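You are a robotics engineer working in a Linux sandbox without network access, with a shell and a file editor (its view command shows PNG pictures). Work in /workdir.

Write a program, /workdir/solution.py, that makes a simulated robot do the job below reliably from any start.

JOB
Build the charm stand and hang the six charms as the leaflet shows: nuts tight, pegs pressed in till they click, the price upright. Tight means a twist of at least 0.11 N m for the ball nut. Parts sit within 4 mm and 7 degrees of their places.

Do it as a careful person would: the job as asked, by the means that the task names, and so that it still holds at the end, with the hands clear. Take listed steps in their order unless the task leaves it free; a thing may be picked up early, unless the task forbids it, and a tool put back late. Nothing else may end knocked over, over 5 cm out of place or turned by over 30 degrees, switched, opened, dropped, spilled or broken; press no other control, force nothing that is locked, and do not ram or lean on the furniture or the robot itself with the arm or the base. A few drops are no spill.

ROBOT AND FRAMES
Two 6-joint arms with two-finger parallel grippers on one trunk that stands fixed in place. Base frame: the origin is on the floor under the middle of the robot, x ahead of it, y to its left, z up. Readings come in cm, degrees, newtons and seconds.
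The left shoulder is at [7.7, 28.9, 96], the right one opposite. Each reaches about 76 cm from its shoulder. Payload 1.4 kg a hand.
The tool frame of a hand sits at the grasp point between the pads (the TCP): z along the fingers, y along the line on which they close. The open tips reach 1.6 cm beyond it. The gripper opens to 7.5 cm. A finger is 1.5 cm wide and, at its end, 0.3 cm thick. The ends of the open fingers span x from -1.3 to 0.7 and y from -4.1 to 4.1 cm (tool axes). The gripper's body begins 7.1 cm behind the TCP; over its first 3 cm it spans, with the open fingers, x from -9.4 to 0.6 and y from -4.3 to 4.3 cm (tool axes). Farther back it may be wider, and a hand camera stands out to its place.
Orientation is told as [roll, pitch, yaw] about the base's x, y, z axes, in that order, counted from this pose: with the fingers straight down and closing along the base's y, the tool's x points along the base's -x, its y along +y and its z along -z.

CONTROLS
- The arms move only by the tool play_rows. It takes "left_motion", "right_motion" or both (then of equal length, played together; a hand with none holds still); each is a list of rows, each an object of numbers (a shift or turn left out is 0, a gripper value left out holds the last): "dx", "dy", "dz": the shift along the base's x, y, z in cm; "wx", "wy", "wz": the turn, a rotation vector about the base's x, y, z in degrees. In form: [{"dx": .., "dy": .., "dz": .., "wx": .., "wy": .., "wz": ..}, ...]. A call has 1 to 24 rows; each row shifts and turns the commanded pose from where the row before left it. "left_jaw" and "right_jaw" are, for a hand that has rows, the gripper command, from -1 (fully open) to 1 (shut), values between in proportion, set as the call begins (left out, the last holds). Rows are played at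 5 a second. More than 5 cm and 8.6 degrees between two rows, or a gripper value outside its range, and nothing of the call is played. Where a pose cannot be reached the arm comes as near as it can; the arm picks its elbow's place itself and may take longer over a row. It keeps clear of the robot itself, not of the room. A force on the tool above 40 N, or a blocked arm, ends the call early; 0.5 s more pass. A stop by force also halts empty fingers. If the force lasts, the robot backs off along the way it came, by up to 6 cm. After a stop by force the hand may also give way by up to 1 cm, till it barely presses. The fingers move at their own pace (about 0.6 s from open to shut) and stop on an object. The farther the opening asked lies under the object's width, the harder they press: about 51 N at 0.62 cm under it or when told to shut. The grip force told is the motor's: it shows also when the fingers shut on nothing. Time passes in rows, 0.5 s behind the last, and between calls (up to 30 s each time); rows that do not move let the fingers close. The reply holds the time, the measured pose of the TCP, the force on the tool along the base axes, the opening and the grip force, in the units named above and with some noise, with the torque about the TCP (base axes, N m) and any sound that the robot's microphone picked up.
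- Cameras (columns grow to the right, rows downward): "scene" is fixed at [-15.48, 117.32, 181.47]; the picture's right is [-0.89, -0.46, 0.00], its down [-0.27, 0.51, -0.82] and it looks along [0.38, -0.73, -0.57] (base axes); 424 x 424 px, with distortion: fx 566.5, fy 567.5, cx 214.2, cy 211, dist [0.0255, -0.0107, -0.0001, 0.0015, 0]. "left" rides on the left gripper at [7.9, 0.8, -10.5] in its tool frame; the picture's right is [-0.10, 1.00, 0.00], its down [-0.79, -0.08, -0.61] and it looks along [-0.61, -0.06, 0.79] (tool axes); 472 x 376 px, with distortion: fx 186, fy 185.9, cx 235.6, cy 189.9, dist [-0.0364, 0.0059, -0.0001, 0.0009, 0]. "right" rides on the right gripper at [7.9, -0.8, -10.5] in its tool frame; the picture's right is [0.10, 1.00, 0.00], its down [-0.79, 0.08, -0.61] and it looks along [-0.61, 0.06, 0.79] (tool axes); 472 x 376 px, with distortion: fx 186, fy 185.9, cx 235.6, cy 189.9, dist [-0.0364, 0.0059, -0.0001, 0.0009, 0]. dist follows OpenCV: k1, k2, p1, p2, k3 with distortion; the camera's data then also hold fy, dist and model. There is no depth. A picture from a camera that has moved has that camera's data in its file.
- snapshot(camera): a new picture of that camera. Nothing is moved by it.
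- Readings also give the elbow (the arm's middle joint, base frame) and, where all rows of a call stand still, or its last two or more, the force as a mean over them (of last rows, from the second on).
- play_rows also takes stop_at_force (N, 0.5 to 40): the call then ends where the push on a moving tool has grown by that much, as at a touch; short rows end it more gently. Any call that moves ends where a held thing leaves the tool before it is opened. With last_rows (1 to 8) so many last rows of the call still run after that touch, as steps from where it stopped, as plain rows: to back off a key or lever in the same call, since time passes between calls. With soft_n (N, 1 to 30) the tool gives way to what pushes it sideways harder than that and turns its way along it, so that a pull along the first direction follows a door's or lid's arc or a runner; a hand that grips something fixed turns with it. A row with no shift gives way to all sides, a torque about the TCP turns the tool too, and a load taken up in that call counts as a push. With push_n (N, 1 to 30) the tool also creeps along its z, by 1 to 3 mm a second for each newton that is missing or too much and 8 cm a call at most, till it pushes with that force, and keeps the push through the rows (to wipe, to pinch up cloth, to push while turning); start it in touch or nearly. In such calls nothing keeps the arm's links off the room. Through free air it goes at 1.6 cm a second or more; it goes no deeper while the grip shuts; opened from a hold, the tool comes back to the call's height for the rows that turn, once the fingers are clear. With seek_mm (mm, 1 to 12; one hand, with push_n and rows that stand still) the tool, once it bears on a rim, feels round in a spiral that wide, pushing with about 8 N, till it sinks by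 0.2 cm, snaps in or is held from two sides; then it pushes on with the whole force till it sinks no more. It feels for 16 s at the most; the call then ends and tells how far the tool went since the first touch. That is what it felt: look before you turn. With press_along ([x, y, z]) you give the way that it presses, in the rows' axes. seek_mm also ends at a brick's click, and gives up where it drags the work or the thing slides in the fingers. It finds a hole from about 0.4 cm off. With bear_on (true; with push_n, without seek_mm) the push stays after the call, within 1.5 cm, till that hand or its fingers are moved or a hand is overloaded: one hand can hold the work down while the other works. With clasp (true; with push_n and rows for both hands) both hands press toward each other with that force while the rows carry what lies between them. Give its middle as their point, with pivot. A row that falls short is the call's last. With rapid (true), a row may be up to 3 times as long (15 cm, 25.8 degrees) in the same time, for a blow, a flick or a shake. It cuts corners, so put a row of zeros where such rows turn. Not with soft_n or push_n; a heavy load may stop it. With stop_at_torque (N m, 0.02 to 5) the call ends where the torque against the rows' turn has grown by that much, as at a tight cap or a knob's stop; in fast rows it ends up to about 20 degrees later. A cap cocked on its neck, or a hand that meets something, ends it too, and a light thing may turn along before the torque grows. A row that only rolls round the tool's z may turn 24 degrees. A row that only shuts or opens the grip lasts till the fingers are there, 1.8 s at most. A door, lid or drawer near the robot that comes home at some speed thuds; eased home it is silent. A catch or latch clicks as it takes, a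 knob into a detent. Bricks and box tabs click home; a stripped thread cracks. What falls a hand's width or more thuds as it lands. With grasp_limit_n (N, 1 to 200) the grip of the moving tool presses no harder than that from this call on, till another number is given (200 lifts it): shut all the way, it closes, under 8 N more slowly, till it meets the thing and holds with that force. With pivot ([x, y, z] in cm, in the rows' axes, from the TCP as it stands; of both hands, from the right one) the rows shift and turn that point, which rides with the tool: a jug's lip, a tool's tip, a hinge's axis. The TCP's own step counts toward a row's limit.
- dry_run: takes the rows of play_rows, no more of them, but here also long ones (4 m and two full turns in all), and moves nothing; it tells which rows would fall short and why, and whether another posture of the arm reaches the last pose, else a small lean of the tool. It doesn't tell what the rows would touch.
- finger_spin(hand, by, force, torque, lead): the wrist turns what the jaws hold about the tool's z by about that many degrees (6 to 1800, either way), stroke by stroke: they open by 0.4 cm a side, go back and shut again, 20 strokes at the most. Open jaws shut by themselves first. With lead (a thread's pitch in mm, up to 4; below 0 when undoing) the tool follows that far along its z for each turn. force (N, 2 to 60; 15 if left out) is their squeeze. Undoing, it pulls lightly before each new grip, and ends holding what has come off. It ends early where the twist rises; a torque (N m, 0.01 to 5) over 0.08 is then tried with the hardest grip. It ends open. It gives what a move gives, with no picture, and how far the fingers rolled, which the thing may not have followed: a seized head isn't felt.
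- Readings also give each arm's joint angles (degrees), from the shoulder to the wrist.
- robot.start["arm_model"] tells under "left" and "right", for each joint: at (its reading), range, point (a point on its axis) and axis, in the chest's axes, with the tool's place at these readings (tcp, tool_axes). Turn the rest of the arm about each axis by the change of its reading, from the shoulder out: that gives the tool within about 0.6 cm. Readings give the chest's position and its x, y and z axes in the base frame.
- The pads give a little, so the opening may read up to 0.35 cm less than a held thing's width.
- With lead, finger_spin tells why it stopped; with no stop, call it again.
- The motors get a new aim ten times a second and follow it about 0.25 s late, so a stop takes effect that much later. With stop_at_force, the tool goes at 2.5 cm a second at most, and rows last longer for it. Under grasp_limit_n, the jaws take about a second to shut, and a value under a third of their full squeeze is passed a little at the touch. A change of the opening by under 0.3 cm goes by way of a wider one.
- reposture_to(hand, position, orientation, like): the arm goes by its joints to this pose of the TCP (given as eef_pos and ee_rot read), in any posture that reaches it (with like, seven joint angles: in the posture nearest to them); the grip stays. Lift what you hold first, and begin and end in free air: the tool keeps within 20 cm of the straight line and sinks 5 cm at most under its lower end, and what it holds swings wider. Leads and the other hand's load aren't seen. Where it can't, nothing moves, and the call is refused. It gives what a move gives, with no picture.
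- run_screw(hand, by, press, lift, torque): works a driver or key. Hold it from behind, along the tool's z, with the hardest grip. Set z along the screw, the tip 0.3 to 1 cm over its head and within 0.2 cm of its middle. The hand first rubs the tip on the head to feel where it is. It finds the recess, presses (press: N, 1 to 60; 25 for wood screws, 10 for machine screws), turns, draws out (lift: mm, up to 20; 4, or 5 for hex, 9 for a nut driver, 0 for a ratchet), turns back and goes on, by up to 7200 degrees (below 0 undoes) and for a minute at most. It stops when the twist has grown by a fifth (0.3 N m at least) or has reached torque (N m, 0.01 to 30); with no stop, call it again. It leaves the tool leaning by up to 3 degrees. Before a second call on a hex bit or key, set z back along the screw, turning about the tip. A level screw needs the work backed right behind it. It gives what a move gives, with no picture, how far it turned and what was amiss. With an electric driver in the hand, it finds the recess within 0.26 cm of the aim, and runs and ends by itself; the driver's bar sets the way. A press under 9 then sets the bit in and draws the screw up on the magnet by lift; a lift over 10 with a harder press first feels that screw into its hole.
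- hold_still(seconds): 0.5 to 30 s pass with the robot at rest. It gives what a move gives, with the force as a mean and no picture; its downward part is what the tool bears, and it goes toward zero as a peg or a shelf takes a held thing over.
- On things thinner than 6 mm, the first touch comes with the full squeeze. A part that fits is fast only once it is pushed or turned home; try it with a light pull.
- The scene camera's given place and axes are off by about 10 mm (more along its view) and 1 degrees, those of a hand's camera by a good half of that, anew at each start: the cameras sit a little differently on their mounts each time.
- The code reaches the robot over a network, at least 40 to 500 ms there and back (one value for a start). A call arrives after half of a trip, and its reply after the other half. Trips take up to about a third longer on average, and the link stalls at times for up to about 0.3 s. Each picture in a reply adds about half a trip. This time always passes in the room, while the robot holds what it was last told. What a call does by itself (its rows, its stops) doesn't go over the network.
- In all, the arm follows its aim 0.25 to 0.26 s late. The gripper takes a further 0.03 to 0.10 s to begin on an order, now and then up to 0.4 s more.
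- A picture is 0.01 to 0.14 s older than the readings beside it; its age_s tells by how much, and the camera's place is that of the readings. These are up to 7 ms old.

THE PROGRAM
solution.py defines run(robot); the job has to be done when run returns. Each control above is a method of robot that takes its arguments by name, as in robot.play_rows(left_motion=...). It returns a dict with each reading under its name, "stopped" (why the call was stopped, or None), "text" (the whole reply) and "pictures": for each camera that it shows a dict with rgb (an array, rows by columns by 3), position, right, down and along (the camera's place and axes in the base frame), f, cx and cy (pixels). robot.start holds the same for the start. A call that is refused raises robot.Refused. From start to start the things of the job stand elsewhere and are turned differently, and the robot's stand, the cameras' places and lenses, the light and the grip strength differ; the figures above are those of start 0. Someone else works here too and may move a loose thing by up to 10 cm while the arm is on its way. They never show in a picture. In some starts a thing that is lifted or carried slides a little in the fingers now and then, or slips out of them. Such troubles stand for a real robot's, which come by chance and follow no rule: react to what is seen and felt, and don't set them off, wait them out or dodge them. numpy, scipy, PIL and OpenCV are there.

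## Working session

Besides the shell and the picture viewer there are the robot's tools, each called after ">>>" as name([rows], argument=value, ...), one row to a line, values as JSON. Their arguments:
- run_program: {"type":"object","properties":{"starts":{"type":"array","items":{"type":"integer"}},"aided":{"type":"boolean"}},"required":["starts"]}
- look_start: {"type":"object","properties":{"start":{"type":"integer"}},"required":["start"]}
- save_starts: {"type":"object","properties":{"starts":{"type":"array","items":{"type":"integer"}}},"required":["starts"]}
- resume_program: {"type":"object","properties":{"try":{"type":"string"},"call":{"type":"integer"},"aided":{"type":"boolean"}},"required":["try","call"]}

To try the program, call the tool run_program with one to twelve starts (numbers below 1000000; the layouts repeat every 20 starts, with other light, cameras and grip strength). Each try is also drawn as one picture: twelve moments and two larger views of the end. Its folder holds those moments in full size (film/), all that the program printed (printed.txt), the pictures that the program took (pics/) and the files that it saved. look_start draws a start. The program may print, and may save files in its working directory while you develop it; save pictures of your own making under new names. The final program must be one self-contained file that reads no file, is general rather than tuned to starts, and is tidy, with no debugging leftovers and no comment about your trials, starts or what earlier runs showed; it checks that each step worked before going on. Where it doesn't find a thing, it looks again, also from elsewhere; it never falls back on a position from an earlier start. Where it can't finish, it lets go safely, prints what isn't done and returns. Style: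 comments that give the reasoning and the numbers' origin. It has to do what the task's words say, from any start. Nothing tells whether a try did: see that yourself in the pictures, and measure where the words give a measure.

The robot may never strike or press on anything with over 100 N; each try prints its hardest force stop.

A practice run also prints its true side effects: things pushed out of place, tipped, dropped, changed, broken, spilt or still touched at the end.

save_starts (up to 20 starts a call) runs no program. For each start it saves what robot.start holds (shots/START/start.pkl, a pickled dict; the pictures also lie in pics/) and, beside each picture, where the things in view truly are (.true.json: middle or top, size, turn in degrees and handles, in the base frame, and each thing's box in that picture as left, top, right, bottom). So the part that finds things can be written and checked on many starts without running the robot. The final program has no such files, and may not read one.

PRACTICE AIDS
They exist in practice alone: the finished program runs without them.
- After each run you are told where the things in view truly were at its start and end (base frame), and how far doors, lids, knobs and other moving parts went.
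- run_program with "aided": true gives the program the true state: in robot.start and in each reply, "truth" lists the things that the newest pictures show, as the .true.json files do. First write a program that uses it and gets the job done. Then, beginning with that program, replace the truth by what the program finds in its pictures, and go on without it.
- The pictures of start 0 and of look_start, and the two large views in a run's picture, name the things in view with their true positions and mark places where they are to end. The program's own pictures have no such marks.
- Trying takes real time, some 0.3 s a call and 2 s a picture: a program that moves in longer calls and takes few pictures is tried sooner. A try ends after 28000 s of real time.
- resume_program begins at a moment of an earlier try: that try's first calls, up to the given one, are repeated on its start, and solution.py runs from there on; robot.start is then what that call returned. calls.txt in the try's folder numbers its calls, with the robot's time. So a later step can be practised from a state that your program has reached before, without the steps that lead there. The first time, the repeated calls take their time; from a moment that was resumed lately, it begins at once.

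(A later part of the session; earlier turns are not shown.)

```bash
cd /workdir; cat src/40_vision.py
```

```text
# ---------------------------------------------------------------- pictures


def sample(image, uv):
    count = uv.size // 2
    grid = np.zeros((count // 512 + 1, 512, 2), np.float32)  # remap takes no long rows
    grid.reshape(-1, 2)[:count] = uv.reshape(-1, 2)
    values = cv2.remap(image, grid, None, cv2.INTER_LINEAR, borderMode=cv2.BORDER_REPLICATE)
    return values.reshape(-1, *image.shape[2:])[:count].reshape(uv.shape[:-1] + image.shape[2:])


def likeness(tint, colour):
    """From 0 to 1: how well tints (two log ratios and lightness) fit rows of the palette."""
    u, v, along, across, darkest, lightest = np.moveaxis(colour, -1, 0)
    size = np.hypot(u, v)
    a = ((tint[..., 0] * u + tint[..., 1] * v) / size - size) / along
    b = (tint[..., 0] * v - tint[..., 1] * u) / (size * across)
    c = np.maximum(np.maximum(darkest - tint[..., 2], tint[..., 2] - lightest), 0) / 0.12
    a *= a
    return np.exp(-0.5 * (a * a + b * b + c * c))


class Picture:
    """A hand camera's picture with its lens."""

    def __init__(self, data, hand):
        self.hand = hand
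        self.rgb = np.asarray(data["rgb"], np.float32) / 255
        self.size = np.array(self.rgb.shape[1::-1])
        self.f = np.array([data["f"], data.get("fy", data["f"])])
        self.centre = np.array([data["cx"], data["cy"]])
        self.dist = np.array(data.get("dist", np.zeros(5)), float)
        log = np.log(cv2.GaussianBlur(self.rgb, (0, 0), 0.8) + 0.02)
        self.tint = np.dstack([log[..., 0] - log[..., 1], log[..., 1] - log[..., 2], log[..., 1]])
        self.maps = {}

    def project(self, Q):
        depth = np.maximum(Q[..., 2], 0.1)
        x, y = Q[..., 0] / depth, Q[..., 1] / depth
        r = np.minimum(x * x + y * y, 4)
        k1, k2, p1, p2 = self.dist[:4]
        k = 1 + r * (k1 + k2 * r)
        uv = np.stack([x * k + 2 * p1 * x * y + p2 * (r + 2 * x * x), y * k + p1 * (r + 2 * y * y) + 2 * p2 * x * y], -1)
        return uv * self.f + self.centre

    def within(self, Q, uv, margin=4):
        return (Q[..., 2] > 2) & (uv > margin).all(-1) & (uv < self.size - 1 - margin).all(-1)

    def map(self, material):
        if material not in self.maps:
            self.maps[material] = likeness(self.tint, PALETTE[material]).astype(np.float32)
        return self.maps[material]

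    def lookup(self, Q, material):
        """The likeness to a material at points in the camera's frame; 0 outside the picture."""
        uv = self.project(Q)
        return sample(self.map(material), uv) * self.within(Q, uv, 0)

    def rate(self, probes, poses):
        """For each pose in the camera's frame: the material inside an outline, less that outside it."""
        points = np.einsum("kij,nj->kni", poses[:, :3, :3], probes[:, :6].reshape(-1, 3)) + poses[:, None, :3, 3]
        points = points.reshape(len(poses), -1, 2, 3).astype(np.float32)
        total = np.zeros(len(poses))
        for material in np.unique(probes[:, 6]).astype(int):
            found = self.lookup(points[:, probes[:, 6] == material], material)
            total += (found[..., 0] * (1 - found[..., 1])).sum(1)
        return total / len(probes)

    def steps(self, marks, uv, normal, reach):
        """Looks across each edge, reach pixels either way, for the step of colour that it should make.

        Returns each pixel's exact offset and score, and whether the edge can be seen where it should be."""
        t = np.arange(-reach - 2, reach + 3.0)
        path = uv[:, None] + t[:, None] * normal[:, None]
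        side = 0.8 * normal[:, None, ::-1] * [1, -1]
        rgb = (sample(self.rgb, path) + sample(self.rgb, path + side) + sample(self.rgb, path - side)) / 3
        tint = sample(self.tint, path)
        material, kind = marks[:, 10].astype(int), marks[:, 11, None]
        like = likeness(tint, PALETTE[material][:, None])
        inside, outside = like[:, :-4], like[:, 4:]
        step = rgb[:, 2:] - rgb[:, :-2]
        size = np.linalg.norm(step, axis=2)
        before, at, after = size[:, :-2], size[:, 1:-1], size[:, 2:]
        peak = (at > before) & (at >= after)
        offset = t[2:-2] + np.where(peak, (before - after) / np.minimum(2 * (before - 2 * at + after), -1e-6), 0)
        pale = (material >= M["white"])[:, None]  # as pale as the room, so anything may lie beyond
        fitting = np.select([kind == HOLE, kind == CREASE, pale],
                            [(0.2 + 0.8 * outside) * (step[:, 1:-1].sum(2) > 0), 0.5 * inside * outside, 0.1 + 0.9 * inside],
                            (0.05 + 0.95 * inside) * (1 - 0.9 * outside))
        middle = [reach, reach + 4]
        dark = likeness(tint[:, middle], PALETTE[M["black"]]).min(1) > 0.5
        blends = (like[:, middle].min(1) > 0.4) & (kind[:, 0] == OUTLINE) & (~pale[:, 0] | (at[:, reach] < 0.03))
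        return offset, peak * fitting * at ** 2 / (at ** 2 + 0.05 ** 2), ~dark & ~blends

    def match(self, marks, uv, normal, spread):
        """Each edge's likeliest offset within about spread pixels, its weight, and whether it can be seen."""
        offset, score, visible = self.steps(marks, uv, normal, int(2.5 * spread.max()) + 1)
        score = score * np.exp(-0.5 * (offset / spread[:, None]) ** 2)
        best = np.arange(len(score)), score.argmax(1)
        return offset[best], score[best] ** 2 / (score.sum(1) + 0.05), visible


# ---------------------------------------------------------------- the estimate
# The readings are off by degrees, but mostly through a constant offset in each joint. One
# Kalman filter holds those offsets, the cameras' seats and the pose of each thing, and is
# corrected by the things' edges in every picture. So a held part and its hole are always
# placed by the same measure.

SLACK = np.array([0.1, 0.1, 0.1, 0.2, 0.2, 0.2])  # what constant offsets leave unexplained at the tool
ON_TABLE = np.array([1.0, 1.0, 0, 0, 0, 2.5])            # the ways in which a thing slides, per cm
IN_FINGERS = np.array([0.15, 0.02, 0.15, 0.4, 2.0, 0.4])  # and how a part settles in a grip, in the tool's axes
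JOINT_OFFSETS = np.array([1.0, 2.0, 2.0, 3.5, 2.5, 4.0])


def twist(d):
    return pose(d[:3], rot(d[3:]))


def twists(d):
    poses = np.tile(np.eye(4), (len(d), 1, 1))
    poses[:, :3, :3] = Rotation.from_rotvec(d[:, 3:], degrees=True).as_matrix()
    poses[:, :3, 3] = d[:, :3]
    return poses


def carry(T):
    """Turns a small shift and turn of a frame into those of the frame in which T is its pose."""
    R, (x, y, z) = T[:3, :3], np.radians(T[:3, 3])
    A = np.zeros((6, 6))
    A[:3, :3] = A[3:, 3:] = R
    A[:3, 3:] = np.array([[0, -z, y], [z, 0, -x], [-y, x, 0]]) @ R
    return A


class Frame:
    """A thing, hand or camera, with its pose in its parent's frame."""

    def __init__(self, name, shape=None, parent=None, local=None):
        self.name, self.shape, self.parent = name, shape, parent
        self.local = np.eye(4) if local is None else local
        self.rows = None       # its six places in the filter
        self.seen = 0          # edge points that the last picture could show
        self.agreement = 0.0   # the share of them that were where they should be

    @property
    def pose(self):
        return self.local if self.parent is None else self.parent.pose @ self.local

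    def under(self, other):
        return self is other or (self.parent is not None and self.parent.under(other))

    def response(self, n):
        """How it moves, in its own axes, with each of the filter's n numbers."""
        J = np.zeros((6, n)) if self.parent is None else carry(inv(self.local)) @ self.parent.response(n)
        if self.rows is not None:
            J[:, self.rows] += np.eye(6)
        return J

    def nudge(self, d):
        self.local = self.local @ twist(d)


class Joints(Frame):
    """The end of an arm: its joint readings plus their offsets."""

    def __init__(self, hand):
        super().__init__(hand + " joints")
        self.hand, self.q, self.offset = hand, np.zeros(6), np.zeros(6)

    def read(self, q):
        self.q = q
        self.local = chain(self.hand, q + self.offset)[0]

    def response(self, n):
        J = np.zeros((6, n))
        J[:, self.rows] = np.kron(np.eye(2), self.local[:3, :3].T) @ jacobian(self.hand, self.q + self.offset)
        return J

    def nudge(self, d):
        self.offset = self.offset + d
        self.read(self.q)


class Scene:
    """All that is known about where things are."""

    def __init__(self, mounts):
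        self.shapes = kit_shapes()
        self.frames, self.things, self.lost = [], {}, {}
        self.cov = np.zeros((0, 0))
        self.white = {}
        self.random = np.random.default_rng(0)
        self.joints, self.tools, self.eyes, self.fingers = {}, {}, {}, {}
        palm = palm_shape()
        for hand in HANDS:
            self.joints[hand] = self.track(Joints(hand), JOINT_OFFSETS)
            self.tools[hand] = self.track(Frame(hand, palm, self.joints[hand]), SLACK)
            self.eyes[hand] = self.track(Frame(hand + " camera", None, self.tools[hand], mounts[hand]),
                                         [0.5, 0.5, 0.8, 0.6, 0.6, 0.6])
            self.fingers[hand] = [Frame(hand + " finger", finger_shape(s), self.tools[hand]) for s in (1, -1)]

    def __getitem__(self, name):
        return self.things[name]

    def track(self, frame, spread):
        frame.rows = slice(len(self.cov), len(self.cov) + 6)
        self.cov = np.pad(self.cov, (0, 6))
        self.frames.append(frame)
        self.doubt(frame, spread)
        return frame

    def doubt(self, frame, spread):
        self.cov[frame.rows, frame.rows] += np.diag(np.square(spread))

    def put(self, name, parent, local, spread):
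        """Enters a thing, or gives it a new parent and pose."""
        if name not in self.things:
            shape = self.shapes.get(name) or self.shapes[name.split()[0]]
            self.things[name] = self.lost.pop(name, None) or self.track(Frame(name, shape), np.zeros(6))
        thing = self.things[name]
        thing.parent, thing.local = parent, local.copy()
        self.cov[thing.rows] = self.cov[:, thing.rows] = 0
        self.doubt(thing, spread)
        return thing

    def forget(self, name):
        for thing in self.family(self[name]):
            self.lost[thing.name] = self.things.pop(thing.name)

    def state(self):
        return self.cov.copy(), [dict(vars(frame)) for frame in self.frames]

    def restore(self, state):
        self.cov = state[0].copy()
        for frame, fields in zip(self.frames, state[1]):
            vars(frame).update(fields)

    def fade(self, frame, home, keep):
        """Keeps only that share of how a frame differs from its home pose."""
        frame.local = between(home, frame.local, keep)
        self.cov[frame.rows] *= keep
        self.cov[:, frame.rows] *= keep

    def read(self, hand, q, width):
        """Takes new readings. The unexplained part of the error fades as the arm moves on."""
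        joints, tool_frame = self.joints[hand], self.tools[hand]
        moved = norm(q - joints.q)
        keep = math.exp(-moved / 60 - 0.05 * min(moved, 1))
        joints.read(q)
        self.fade(tool_frame, np.eye(4), keep)
        self.doubt(tool_frame, SLACK * math.sqrt(1 - keep ** 2))
        self.doubt(joints, np.full(6, 0.004 * math.sqrt(moved)))
        for s, finger in zip((1, -1), self.fingers[hand]):
            finger.local = pose(s * width / 2 * Y)

    def relative(self, frame, other):
        """How frame moves against other, in other's axes, with each of the filter's numbers."""
        n = len(self.cov)
        return carry(inv(other.pose) @ frame.pose) @ frame.response(n) - other.response(n)

    def uncertainty(self, frame, other, point=(0, 0, 0)):
        """Standard deviations, along frame's axes, of its point against other."""
        J = carry(pose(-np.asarray(point, float))) @ self.relative(other, frame)
        return np.sqrt(np.diag(J @ self.cov @ J.T))

    def bodies(self):
        return [*self.things.values(), *self.tools.values(), *self.fingers["left"], *self.fingers["right"]]

    def balance(self, pic):
        """Takes out the camera's colour cast, which the table in its first picture gives."""
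        if pic.hand not in self.white:
            grid = np.stack(np.meshgrid(np.arange(30.0, 70), np.arange(-35.0, 35), [TABLE]), -1).reshape(-1, 3)
            Q = apply(inv(self.eyes[pic.hand].pose), grid)
            uv = pic.project(Q)
            tints = sample(pic.tint, uv[pic.within(Q, uv)][None])[0]
            self.white[pic.hand] = np.median(tints[tints[:, 2] > np.percentile(tints[:, 2], 55)], axis=0)
        pic.tint -= self.white[pic.hand]

    def marks(self, pic, things):
        """Points about 3 pixels apart on the visible edges: rows as from Shape.edges, and whose they are."""
        camera = self.eyes[pic.hand].pose
        to_camera = inv(camera)
        rows, points = [np.zeros((0, 13))], [np.zeros((0, 3))]
        for i, thing in enumerate(things):
            T = to_camera @ thing.pose
            E = thing.shape.edges(inv(T)[:3, 3])
            Q = apply(T, E[:, :3])
            uv = pic.project(Q)
            length = np.linalg.norm(pic.project(Q + 0.01 * E[:, 3:6] @ T[:3, :3].T) - uv, axis=1) * 100 * E[:, 9]
            keep = pic.within(Q, uv) & (np.diff(np.floor(np.cumsum(np.minimum(length, 3)) / 3), prepend=0) > 0)
            rows.append(np.column_stack([E[keep], np.full(keep.sum(), i)]))
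            points.append(Q[keep])
        rows, points = np.vstack(rows), np.vstack(points)
        rays, free = unit(points), np.ones(len(rows), bool)
        for body in self.bodies():
            T = to_camera @ body.pose
            back = inv(T)
            own = np.array([thing is body for thing in things])[rows[:, 12].astype(int)]
            gripper = body.name not in self.things
            for planes, middle, radius, opaque in body.shape.solids:
                middle = apply(T, middle)
                near = free & (np.linalg.norm(np.cross(rays, middle), axis=1) < radius + 0.3) & ~(own & gripper)
                if opaque and near.any():
                    # The gripper is taken a little larger, so that its edges aren't mistaken for a part's.
                    free[near] = ~blocked(back[:3, 3], apply(back, points[near]), planes, 0.15 if gripper else -0.02)
        return rows[free]

    def linearise(self, pic, things, marks):
        """Where the marks fall in the picture, their normals, their depth and their response.

        That is given both to a move in the camera's axes and to each of the filter's numbers."""
        eye = self.eyes[pic.hand]
        to_camera = inv(eye.pose)
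        owner = marks[:, 12].astype(int)
        T = np.array([to_camera @ thing.pose for thing in things])[owner]
        Q, tangent, out = np.einsum("nij,nkj->kni", T[:, :3, :3], marks[:, :9].reshape(-1, 3, 3))
        Q = Q + T[:, :3, 3]
        uv = pic.project(Q)
        lens = np.stack([(pic.project(Q + 0.01 * axis) - uv) * 100 for axis in np.eye(3)], -1)
        normal = unit(np.einsum("nij,nj->ni", lens, tangent)[:, ::-1] * [1, -1])
        G = np.einsum("ni,nij->nj", normal, lens)
        sign = np.where((G * out).sum(1) < 0, -1, 1)[:, None]
        G = sign * np.hstack([G, np.radians(np.cross(Q, G))])
        J = np.zeros((len(marks), len(self.cov)))
        for i in np.unique(owner):
            J[owner == i] = G[owner == i] @ self.relative(things[i], eye)
        return uv, normal * sign, Q[:, 2], G, J

    def correct(self, J, offset, weight, moved):
        """One step of the iterated filter; moved is how far the earlier steps went."""
        used = np.nonzero(J.any(0))[0]
        J, cov = J[:, used], self.cov[:, used]
        information = J.T @ (J * weight[:, None])
        gain = np.linalg.solve(np.eye(len(used)) + cov[used] @ information, cov.T).T
        total = gain @ (J.T @ (weight * offset) + information @ moved[used])
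        for frame in self.frames:
            frame.nudge((total - moved)[frame.rows])
        gained = gain @ information @ cov.T
        return total, (gained + gained.T) / 2

    def anneal(self, score, G, cov):
        """The offsets, by a move with that covariance, which put most marks on steps; and their log odds."""
        count, reach = len(G), score.shape[1] // 2
        A = G @ np.linalg.cholesky(cov + 1e-9 * np.eye(6))
        moves = self.random.normal(size=(700, 6)) * np.linspace(0, 1.6, 700)[:, None]
        for blur in (4.0, 2.6, 1.7, 1.1, 1.0):
            table = np.minimum(cv2.filter2D(score, -1, np.exp(-0.5 * (np.arange(-9.0, 10) / blur) ** 2)[None]), 1)
            columns = np.clip(np.rint(moves @ A.T).astype(int) + reach, 0, 2 * reach)
            odds = table[np.arange(count), columns].sum(1) * 0.6 / (1 + count / 120) - 0.5 * (moves ** 2).sum(1)
            best = moves[np.argsort(-odds)[:15]]
            # Steps that move the marks by about the blur, and so go far along what few marks fix.
            stride = np.linalg.cholesky(np.linalg.inv(np.eye(6) + A.T @ A * 6 / (count * blur ** 2)))
            moves = np.vstack([best, np.repeat(best, 20, 0) + self.random.normal(size=(300, 6)) @ stride.T])
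        return A @ best[0], odds.max()

    def surprise(self, thing):
        """The covariance of what may happen to a thing unannounced: a push, or a slide in the fingers."""
        if thing.parent in self.tools.values():
            A = carry(inv(thing.local)) * IN_FINGERS * 5
        else:
            A = np.diag(ON_TABLE * 0.7 * (thing.parent is None))
        return A @ A.T

    def catch(self, pic, things, marks):
        """Brings the estimate near enough for a narrow search, the best seen things first.

        Each move is tried on a whole thing's edges, so that no edge is taken for its neighbour."""
        eye, owner = self.eyes[pic.hand], marks[:, 12].astype(int)
        families = [np.array([other.under(thing) for other in things])[owner] for thing in things]
        moved, told = np.zeros(len(self.cov)), np.zeros_like(self.cov)
        for thing, family in sorted(zip(things, families), key=lambda pair: -pair[1].sum()):
            own = marks[family][::max(1, math.ceil(family.sum() / 160))]
            if len(own) < 8 or thing.rows is None:
                continue
            uv, normal, _, G, J = self.linearise(pic, things, own)
            R, extra = self.relative(thing, eye), self.surprise(thing)
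            covs = [R @ self.cov @ R.T, R @ self.cov @ R.T + R[:, thing.rows] @ extra @ R[:, thing.rows].T]
            reach = 2.2 * math.sqrt(((G @ covs[1]) * G).sum(1).max())
            if reach < 3:
                continue
            score = pic.steps(own, uv, normal, int(min(reach + 4, 45)))[1]
            offset, odds = self.anneal(score, G, covs[0])
            if extra.any():
                other, other_odds = self.anneal(score, G, covs[1])
                if other_odds > odds + 4:
                    log("   surprise", thing.name, odds, other_odds, np.abs(other).max())  #D
                    self.cov[thing.rows, thing.rows] += extra
                    offset = other
            hits = pic.match(own, uv + offset[:, None] * normal, normal, np.full(len(own), 1.5))[1]
            step, gained = self.correct(J, offset, hits * (hits.mean() > 0.15) * 8 / (8 + len(own)), 0 * moved)
            moved, told = moved + step, told + gained
            self.cov -= gained
        self.cov += told
        return moved

    def fit(self, pic, things):
        """Draws the estimate onto the picture, first by a wide search and then by a narrow one."""
        for thing in things:
            thing.seen, thing.agreement = 0, 0.0
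        moved = self.catch(pic, things, self.marks(pic, things)) if things else None
        marks = self.marks(pic, things) if things else []
        if len(marks) < 8:
            return
        owner = marks[:, 12].astype(int)
        # The errors along one thing's edges go together, so many points count for less each.
        crowd = 1 + np.bincount(owner)[owner] / 30
        for spread in (2.2, 1.6, 1.2, 1.0):
            uv, normal, depth, _, J = self.linearise(pic, things, marks)
            offset, weight, visible = pic.match(marks, uv, normal, np.full(len(marks), spread))
            variance = (0.3 ** 2 + (0.02 * pic.f[0] / depth) ** 2 + 0.1 * (spread - 1) ** 2) * crowd
            moved, gained = self.correct(J, offset, weight / variance, moved)
        self.cov -= gained
        telling = visible & (marks[:, 11] == OUTLINE)
        for i, thing in enumerate(things):
            own = telling & (owner == i)
            thing.seen = int(own.sum())
            thing.agreement = float((weight[own] > 0.2).mean()) if thing.seen else 0.0

    def probes(self, pic, things, frame, margin, most=70, eye=None):
        """Pairs of points just inside and outside the coloured outlines, in frame's axes.

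        With eye, a point in those axes, they are all taken, not only those that pic should show."""
        if eye is None:
            marks = self.marks(pic, things)
        rows = []
        for i, thing in enumerate(things):
            T = inv(frame.pose) @ thing.pose
            E = marks[marks[:, 12] == i] if eye is None else thing.shape.edges(apply(inv(T), eye))
            E = E[(E[:, 11] == OUTLINE) & (E[:, 10] < M["white"])]
            P, out = apply(T, E[:, :3]), E[:, 6:9] @ T[:3, :3].T
            rows.append(np.column_stack([P - min(margin, 0.45) * out, P + margin * out, E[:, 10], E[:, 9]]))
        rows = np.vstack(rows)
        if len(rows) > most:
            share = np.cumsum(np.ones(len(rows)) if eye is None else rows[:, 7])
            rows = rows[np.searchsorted(share, (np.arange(most) + 0.5) * share[-1] / most)]
        return rows

    def climb(self, pic, probes, start, spread, rounds=4, tries=200):
        """A random search for the best pose near start, in ever smaller steps."""
        for i in range(rounds):
            steps = self.random.normal(size=(tries, 6)) * spread * 0.55 ** i
            steps[0] = 0
            poses = start @ twists(steps)
            rating = pic.rate(probes, poses)
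            start = poses[rating.argmax()]
        return start, rating.max()

    def aim(self, pic, things):
        """Turns a camera whose direction is still vague until the known things fall into place."""
        eye = self.eyes[pic.hand]
        probes = self.probes(pic, things, eye, 0.8, 120)
        if len(probes) > 20:
            turn = self.climb(pic, probes, np.eye(4), [0, 0, 0, 4, 4, 3], 4, 700)[0]
            marks = self.marks(pic, things)
            uv, normal, _, _, J = self.linearise(pic, things, marks)
            points = np.array([apply(turn @ inv(eye.pose) @ things[int(m[12])].pose, m[:3]) for m in marks])
            offset = ((pic.project(points) - uv) * normal).sum(1)
            self.cov -= self.correct(J, offset, np.full(len(marks), 0.3 / len(marks)), np.zeros(len(self.cov)))[1]

    def seat(self, pic):
        """Finds how the camera sits on its hand from where the open fingers show."""
        eye, fingers = self.eyes[pic.hand], self.fingers[pic.hand]
        probes = self.probes(pic, fingers, eye, 0.25, 80)
        eye.local = eye.local @ inv(self.climb(pic, probes, np.eye(4), [0.6, 0.6, 0.9, 0, 0, 0], 5, 400)[0])
        self.fit(pic, fingers)
        return min(finger.agreement for finger in fingers) > 0.6

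    def root(self, thing):
        return thing if thing.parent is None else self.root(thing.parent)

    def family(self, thing):
        return [other for other in self.things.values() if other.under(thing)]

    def search(self, pic, things, places, headings):
        """The best pose on the table for things[0] and what it carries, and its rating."""
        camera = self.eyes[pic.hand].pose
        to_camera = inv(camera)
        found = []
        for angle in headings:
            eye = rot([0, 0, -angle]) @ (camera[:3, 3] - places.mean(0))
            probes = self.probes(pic, things, things[0], 1.0, 40, eye)
            poses = np.tile(flat(0, 0, angle), (len(places), 1, 1))
            poses[:, :3, 3] = places
            rating = pic.rate(probes, to_camera @ poses)
            found += [(rating[i], poses[i]) for i in np.argsort(-rating)[:2]]
        best = None, 0.0
        for _, T in sorted(found, key=lambda f: -f[0])[:6]:
            probes = self.probes(pic, things, things[0], 0.5, 90, apply(inv(T), camera[:3, 3]))
            T, rating = self.climb(pic, probes, to_camera @ T, [0.7, 0.7, 0, 0, 0, 3 * (len(headings) > 1)], 3, 80)
            best = max(best, (camera @ T, rating), key=lambda f: f[1])
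        return best
```

```bash
cd /workdir; cat src/45_finding.py; cat dev/off.py dev/t2.py dev/t4.py dev/build.py dev/ov.py; grep -E "FAILED|inf|DOUBLE|RELAY|None" /tmp/p0.txt /tmp/p1.txt | cut -c1-150 | grep -E "^/tmp/p0.txt: ?(8|9|10) |^/tmp/p1.txt:(18|19)"
```

```text
# ---------------------------------------------------------------- finding things

LOOSE = ("plinth", "kit rack", "peg rack", "rail", "charm rack", "nut 0", "nut 1")
IN_RACK = np.array([0.03, 0.03, 0.02, 0.4, 0.4, 0.7])


def table_grid(step, x=(14, 80), y=(-72, 48)):
    return np.stack(np.meshgrid(np.arange(*x, step), np.arange(*y, step), [TABLE]), -1).reshape(-1, 3)


class Kit(Scene):
    """The scene, with ways to find the kit in it and to keep up with it."""

    def __init__(self, mounts):
        super().__init__(mounts)
        self.slot_colours = np.zeros((6, 6))

    def clearance(self, points, but=(), things=None):
        """About how far points are from the nearest known thing."""
        least = np.full(len(points), np.inf)
        for thing in things or self.things.values():
            if not any(thing.under(other) for other in but):
                local = apply(inv(thing.pose), points)
                for planes, *_ in thing.shape.solids:
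                    least = np.minimum(least, (local @ planes[:, :3].T + planes[:, 3]).max(1))
        return least

    def colour_at(self, pic, points, material):
        return pic.lookup(apply(inv(self.eyes[pic.hand].pose), points)[None], material)[0]

    def charm_colours(self, pic, rack):
        """How much of each charm's colour shows over each slot of the rack at that pose."""
        spots = np.array([[(x - 0.2, y + dy, z) for dy in (-0.8, -0.4, 0, 0.4, 0.8) for z in (2.2, 2.6, 3.0)]
                          for x, y in CHARM_SLOTS]).reshape(-1, 3)
        return np.array([self.colour_at(pic, apply(rack, spots), M[name]).reshape(6, -1).mean(1) for name in CHARMS])

    def sort_charms(self, pic):
        rack = self["charm rack"]
        self.slot_colours += self.charm_colours(pic, rack.pose)
        for name, slot in zip(CHARMS, linear_sum_assignment(-self.slot_colours)[1]):
            place = pose([*CHARM_SLOTS[slot], RING_HEIGHT[name]])
            if name not in self.things or gap(self[name].local, place)[0] > 2:
                self.put(name, rack, place, IN_RACK * [4, 3, 2, 3, 5, 3])

    def darkness(self, pic, thing, T):
        """How much darker the thing's openings are than the wood round them, were it at T."""
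        S = thing.shape.sharp[thing.shape.sharp[:, 14] > 0]
        Q = apply(inv(self.eyes[pic.hand].pose) @ T, np.stack([S[:, :3] - 0.3 * S[:, 9:12], S[:, :3] + 0.5 * S[:, 9:12]]))
        uv = pic.project(Q)
        light = sample(pic.tint, uv)[..., 2]
        return float((np.clip(light[1] - light[0], -0.4, 0.4) * pic.within(Q, uv).all(0) * S[:, 12]).sum())

    def discover(self, pic, name):
        """Looks all over the table for a thing that isn't known yet."""
        nut = name.startswith("nut")
        thing = Frame(name, self.shapes["nut" if nut else name])
        held = [Frame(part, self.shapes[part.split()[0]], thing, pose(p)) for part, p in RACKS.get(name, {}).items()]
        places = table_grid(0.6 if nut else 1.0)
        material = int(thing.shape.sharp[0, 13])
        coloured = np.max([self.colour_at(pic, places + [dx, 0, 1.5], material) for dx in (0, 3 * (name in RACKS))], 0)
        places = places[coloured > 0.25]
        places = places[self.clearance(places + Z) > 1.0]
        if not len(places):
            return False
        # The kit faces the robot, more or less; only the plinth is alike enough to lie either way round.
        T, rating = self.search(pic, [thing] + held, places, [0] if nut else np.arange(-75, 76, 6))
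        log("   search", name, round(rating, 2), T is not None and T[:2, 3])  #D
        if rating < (0.6 if nut else 0.4):
            return False
        if name == "kit rack":
            board = apply(T, [(7.5, y, z) for y in np.arange(-5, 6) for z in (3.2, 6.2)])
            if self.colour_at(pic, board, M["teal"]).mean() < 0.4:
                return False
        if name == "charm rack" and (self.charm_colours(pic, T).max(1) > 0.1).sum() < 3:
            return False
        thing = self.put(name, None, flat(*T[:2, 3], heading(T)), ON_TABLE * [3, 3, 0, 0, 0, 0 if nut else 2])
        for part in held:
            self.put(part.name, thing, part.local, IN_RACK * ([6, 1, 1, 0, 1, 1] if name == "peg rack" else 1))
        return True


"""Offline helpers."""
import os; os.environ['OPENBLAS_NUM_THREADS']='1'
import sys,glob,pickle,json,time
DEBUG=os.environ.get("DBG"); log=lambda *a: DEBUG and print(*a)
for f in sorted(glob.glob('/workdir/src/[1-4]*.py')): exec(compile(open(f).read(),f,'exec'))
np.set_printoptions(precision=2,suppress=True,linewidth=170)
def readT(r,h): return pose(r[h+'_eef_pos'],Rotation.from_euler('xyz',r[h+'_ee_rot'],degrees=True).as_matrix()@DOWN)
def camT(d): return pose(d['position'],Rotation.from_matrix(np.array([d['right'],d['down'],d['along']]).T).as_matrix())
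def tr(st): return json.load(open(f'/workdir/shots/{st%20}/pics/000_scene.true.json'))['things']
def truth_poses(tr):
    G=lambda n:[t for t in tr if n in t['name']]
    F=lambda t:flat(*t['centre'][:2],t['yaw']+90)
    P={'plinth':F(G('plinth')[0]),'rail':F(G('rail')[0]),'nut 0':F(G('nut')[0]),'nut 1':F(G('nut')[1])}
    p=np.array(G('price')[0]['centre']);q=np.mean([t['centre'] for t in G('post')],0)
    P['kit rack']=flat(p[0],p[1],math.degrees(math.atan2(q[1]-p[1],q[0]-p[0])))
    c=lambda n:np.array(G(n)[0]['centre']); m=np.mean([t['centre'] for t in tr if t['name'].endswith('charm')],0)
    d=c('house')+c('cloud')-c('flower')-c('tree'); P['charm rack']=flat(m[0],m[1],math.degrees(math.atan2(d[1],d[0])))
    P['peg rack']=F(G('charm peg')[0])@pose([-.34,-10.5,0])
    return P
def draw(K,pic,sc=2,extra=True):
    im=cv2.resize((pic.rgb[:,:,::-1]*255).astype(np.uint8),None,fx=sc,fy=sc,interpolation=cv2.INTER_CUBIC)
    th=list(K.things.values())+(K.fingers[pic.hand] if extra else []); m=K.marks(pic,th)
    if len(m):
        uv,n,_,_=K.linearise(pic,th,m); o,w,v=pic.match(m,uv,n,np.ones(len(m)))
        for u,k,ww,vv in zip(uv,m[:,11],w,v): cv2.circle(im,tuple(np.int32((u+.5)*sc*16-8)),11,(0,255,0) if ww>.2 else (0,0,255) if vv and k==0 else (255,128,0),-1,cv2.LINE_AA,4)
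    return np.ascontiguousarray(im[::-1,::-1])
def sheet(ims,cols,f):
    ims=list(ims)+[0*ims[0]]*(-len(ims)%cols); cv2.imwrite(f,np.vstack([np.hstack(ims[i:i+cols]) for i in range(0,len(ims),cols)]))
"""Planner over layouts: t2.py STARTS (env ONLY=prefixes)"""
from fake import *
z=np.zeros(6)
def plan(K,n,seat,**lim):
    B=K.end_holds(n,seat,**lim); A=K.holds(n,K[n].pose,LIFT); goal=K.goal(seat)
    s=f'picks L{sum(h.hand=="left" for h in A):3d} R{sum(h.hand=="right" for h in A):3d} places L{sum(h.hand=="left" for h in B):3d} R{sum(h.hand=="right" for h in B):3d} '
    try:
        a,taken,place=K.chain_of(n,A,B); s+=f'{a.hand} c{a.cost:.1f} w{a.grip.width} {describe(K[n].pose@a.turn@a.grip.pose)}'
        if taken is None: b=cheapest([a],B)[1]; s+=f' -> c{b.cost:.1f} {describe(goal@b.turn@b.grip.pose)}'
        elif isinstance(taken,Hold): s+=f' RELAY {place[:2,3]}'
        else: s+=f' at {a.grip.pose[:3,3].round(1)} HAND w{taken.width} {taken.pose[:3,3].round(1)} {describe(goal@taken.pose)} '+('DOUBLE' if not any(b.hand!=a.hand for b in B) else '')
    except Failed as e: s+='FAILED'
    return s
for st in map(int,sys.argv[1:]):
    K=world(Job,st); P=K['plinth']; K.spots=apply(K['rail'].pose,np.outer(np.arange(-14,15,4),Y))
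    if st==5: P.local=P.local@pose(R=rot([0,0,180]))
    K.fixed.append((bare_box((0,-17,0),(3,17,25)),P.pose@pose(6.5*X,rot(15*Y))))
    if st==4: del K.fixed[1]
    for what,step,*args in K.steps():
        t=time.time(); do=not os.environ.get('ONLY') or what.startswith(tuple(os.environ['ONLY'].split(','))); f=step.__name__; s=''
        n,seat=('header',args[0]) if f=='crown' else (f'peg {int(what[-1])-1}',args[0]) if f=='press_peg' else (args[0],args[-1])
        if f=='tighten':
            if do: s=str(soft(K.sweep,n))
        else:
            if do and f=='press_peg': L.quiet=True; c,m,h=K.peg_plan(seat); L.quiet=False; s=f'{c:.1f} {m} {h}'; n=m or n
            elif do: s=plan(K,n,seat,**{'start_nut':dict(lift=THREAD),'hang':dict(slack=1.2),'crown':dict(lift=1.,slack=.4)}.get(f,{}))
            K.put(n,K[seat.base],shifted(seat.local,-DROP*Z*(f=='hang')),z); K.homes[n]=seat.local
        if do: print(f'{st:2d} {what:14s}',s,f'{time.time()-t:.0f}s',flush=True)
from fake import *
L.quiet=True
def load(run,n,cls=Fitting):
    K,(pic,tr_)=restore(f'/workdir/runs/{run}/o/{n}.pkl',cls(Still()))
    rgb=pic.rgb; p=Picture({'rgb':rgb,'f':pic.f[0],'fy':pic.f[1],'cx':pic.centre[0],'cy':pic.centre[1],'dist':pic.dist},pic.hand); K.balance(p)
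    return K,p,tr_
if __name__=='__main__':
    run=sys.argv[1]; ns=list(map(int,sys.argv[2:]))
    K0,p0,_=load(run,ns[0]); h=p0.hand
    for n in ns:
        K,p,t=load(run,n)
        A=copy.deepcopy(K0); A.read(h,K.q[h],K.width[h]); A.cov*=0.0; A.cov+=1e-8*np.eye(len(A.cov))
        A.surprise=lambda th:np.zeros((6,6))
        A.doubt(A.joints[h],[.5,.5,.5,2,2,2])
        for th in A.things.values():
            if th.under(A.tools[h]): A.doubt(th,[.2,.2,.2,2,2,2])
        o=A.joints[h].offset.copy(); A.fit(p,list(A.things.values())); A.fit(p,list(A.things.values()))
        print(n,'doff',A.joints[h].offset-o,'cmd-read',K.command[h]-K.q[h],'q',K.q[h].round(),'agree',round(A['plinth'].agreement,2),[x['centre'] for x in t if 'plinth' in x['name']])
import glob,sys,re
src='\n\n'.join(open(f).read().strip('\n')+'\n' for f in sorted(glob.glob('/workdir/src/*.py')))
open('/workdir/dev/built.py','w').write('from devlog import *\n'+src)
if 'final' in sys.argv:
    open('/workdir/solution.py','w').write(''.join(l for l in src.splitlines(True) if not l.rstrip().endswith('#D')))
"""ov.py run cols scale n[:x0,y0,x1,y1] ... -> v/a.png"""
import sys,cv2,numpy as np,glob
run,cols,sc=sys.argv[1],int(sys.argv[2]),float(sys.argv[3]); ims=[]; crop=None
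for a in sys.argv[4:]:
    n,*c=a.split(':'); r=run
    if '/' in n: r,n=n.split('/')
    im=cv2.imread(f'/workdir/runs/{r}/o/{n}.jpg')
    if c: crop=list(map(int,c[0].split(','))) if c[0] else None
    if crop: im=im[crop[1]:crop[3],crop[0]:crop[2]]
    im=cv2.resize(im,None,fx=sc,fy=sc,interpolation=cv2.INTER_AREA if sc<1 else cv2.INTER_CUBIC); cv2.putText(im,n,(4,16),0,.55,(0,255,255),2); ims.append(im)
H=max(i.shape[0] for i in ims); W=max(i.shape[1] for i in ims); ims=[np.pad(i,((0,H-i.shape[0]),(0,W-i.shape[1]),(0,0))) for i in ims]
ims+=[0*ims[0]]*(-len(ims)%cols); cv2.imwrite('/workdir/v/a.png',np.vstack([np.hstack(ims[i:i+cols]) for i in range(0,len(ims),cols)]))
/tmp/p0.txt: 8 star           picks L  0 R 14 places L 10 R  8 FAILED 0s
/tmp/p0.txt:10 nut 0 started  picks L 14 R  0 places L  0 R 16 left c1.4 w2.6 y-85 l10 r-180 RELAY [34.38  8.17] 1s
/tmp/p0.txt:10 peg 3          inf None None 0s
/tmp/p0.txt:10 peg 4          inf None None 0s
/tmp/p0.txt:10 peg 5          inf None None 0s
/tmp/p0.txt:10 peg 6          inf None None 0s
/tmp/p1.txt:18 right post     picks L 32 R  0 places L  0 R 36 FAILED 1s
/tmp/p1.txt:18 peg 5          inf peg 3 right 0s
/tmp/p1.txt:18 peg 6          inf peg 2 right 0s
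```

```bash
cd /workdir; ls runs | tail -12; grep -h "out of reach" runs/03[12]*/log.txt | cut -c1-420 | head -3; grep -h '!!' runs/03*/log.txt | sed 's/^\[[0-9|]*\] *//' | sed 's/[0-9.-]\+/N/g' | cut -c1-150 | sort | uniq -c | sort -rn | head -14; awk '/STEP peg 1/,/DONE peg 1/' runs/030_start2/log.txt | grep -v "line \|LOOK\|surprise" | cut -c1-200 | head -24
```

```text
024_start2
025_start2
026_start2
027_start2
028_start2
029_start2
030_start1
030_start13
030_start2
030_start7
031_start2
032_start7
[6|13]   !! play_rows right hand out of reach, approached as far as the arm can: row 3 (row 3: the arm would meet the other arm; short by 1.6 cm and 0.0 degrees) | right joints allow a turn about the tool's z of: [0.0, -160.0]
[7|14]   !! play_rows right hand out of reach, approached as far as the arm can: row 1 (row 1: the arm would meet the other arm; short by 2.6 cm and 2.0 degrees) | right joints allow a turn about the tool's z of: [0.0, -160.0]
[9|16]   !! play_rows right hand out of reach, approached as far as the arm can: row 1 (row 1: the arm would meet the other arm; short by 1.9 cm and 1.0 degrees) | right joints allow a turn about the tool's z of: [0.0, -160.0]
      9 !! play_rows stopped in row N (left hand): the torque grew by the amount asked; the commanded pose is now the measured one
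      3 !! play_rows right hand out of reach, approached as far as the arm can: row N (row N: the arm would meet the other arm; short by N cm and N degrees) |
      2 !! play_rows stopped in row N (right hand): the torque grew by the amount asked; the commanded pose is now the measured one
      2 !! play_rows stopped in row N (right hand): the arm was blocked (hand on something outside); the commanded pose is now the measured one
      2 !! play_rows right joints allow a turn about the tool's z of: [N, N]
      1 !! play_rows stopped in row N (right hand): the held thing left the tool; the commanded pose is now the measured one
      1 !! play_rows stopped in row N (right hand): the force on the tool passed its limit at N N (the readings are from after the stop); the commanded pose i
      1 !! play_rows left joints allow a turn about the tool's z of: [N, N] | right joints allow a turn about the tool's z of: [N, N]
      1 !! play_rows heard: thud
      1 !! play_rows heard: snap | stopped in row N (right hand): the arm was blocked (hand on something outside); the commanded pose is now the measured one
[1070|1589] STEP peg 1
[1070|1589]   peg plans [(np.float64(7.310789656187518), 'peg 0', 'left'), (np.float64(7.659889373130838), 'peg 5', 'right')]
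[1070|1589] PLAN peg 0 left [-4.98  0.    0.67] [ 0.77  0.   -0.64] False
[1075|1598]   at grip [ 0.03 -0.08 -0.  ] [ 0.13  0.13 -0.02]
[1076|1599]   clasp peg 0 left 1.22 of 1.4
[1086|1613]   lined [-0.39  0.14  0.03] [0.06 0.2  0.06]
[1092|1620]   !! play_rows stopped in row 6 (right hand): the arm was blocked (hand on something outside); the commanded pose is now the measured one
[1101|1627] PECK peg 0 0 [False] [-0.01 -0.01  0.01] [-0.06 -0.04 -0.7 ] [(57.9, 0.0, 89.5, -111.0, 89), (57.6, 12.5, 88.8, -111.0, 88)]
[1104|1631]   lined [-0.5   0.01  0.06] [0.06 0.09 0.06]
[1110|1639]   !! play_rows stopped in row 6 (right hand): the arm was blocked (hand on something outside); the commanded pose is now the measured one
[1114|1641] PECK peg 0 1 [ True] [-0.08 -0.09  0.03] [ 0.58 -0.23 -0.15] [(58.1, 0.0, 89.5, -111.0, 89), (59.2, 11.9, 89.5, -110.0, 89)]
[1115|1644]   !! play_rows heard: snap | stopped in row 10 (right hand): the arm was blocked (hand on something outside); the commanded pose is now the measured one
[1117|1646]   pressed 14 heard: snap
[1124|1653] PLACED peg 0 [ 0.05 -0.02 -0.05] [-0.    0.23  0.1 ] [(57.8, 0.1, 89.5, -111.0, 90), (59.5, 11.8, 89.5, -110.0, 90)] [(55.7, 0.9, 74.9, -111.0, 0)]
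[1124|1653] DONE peg 1 124 s
```

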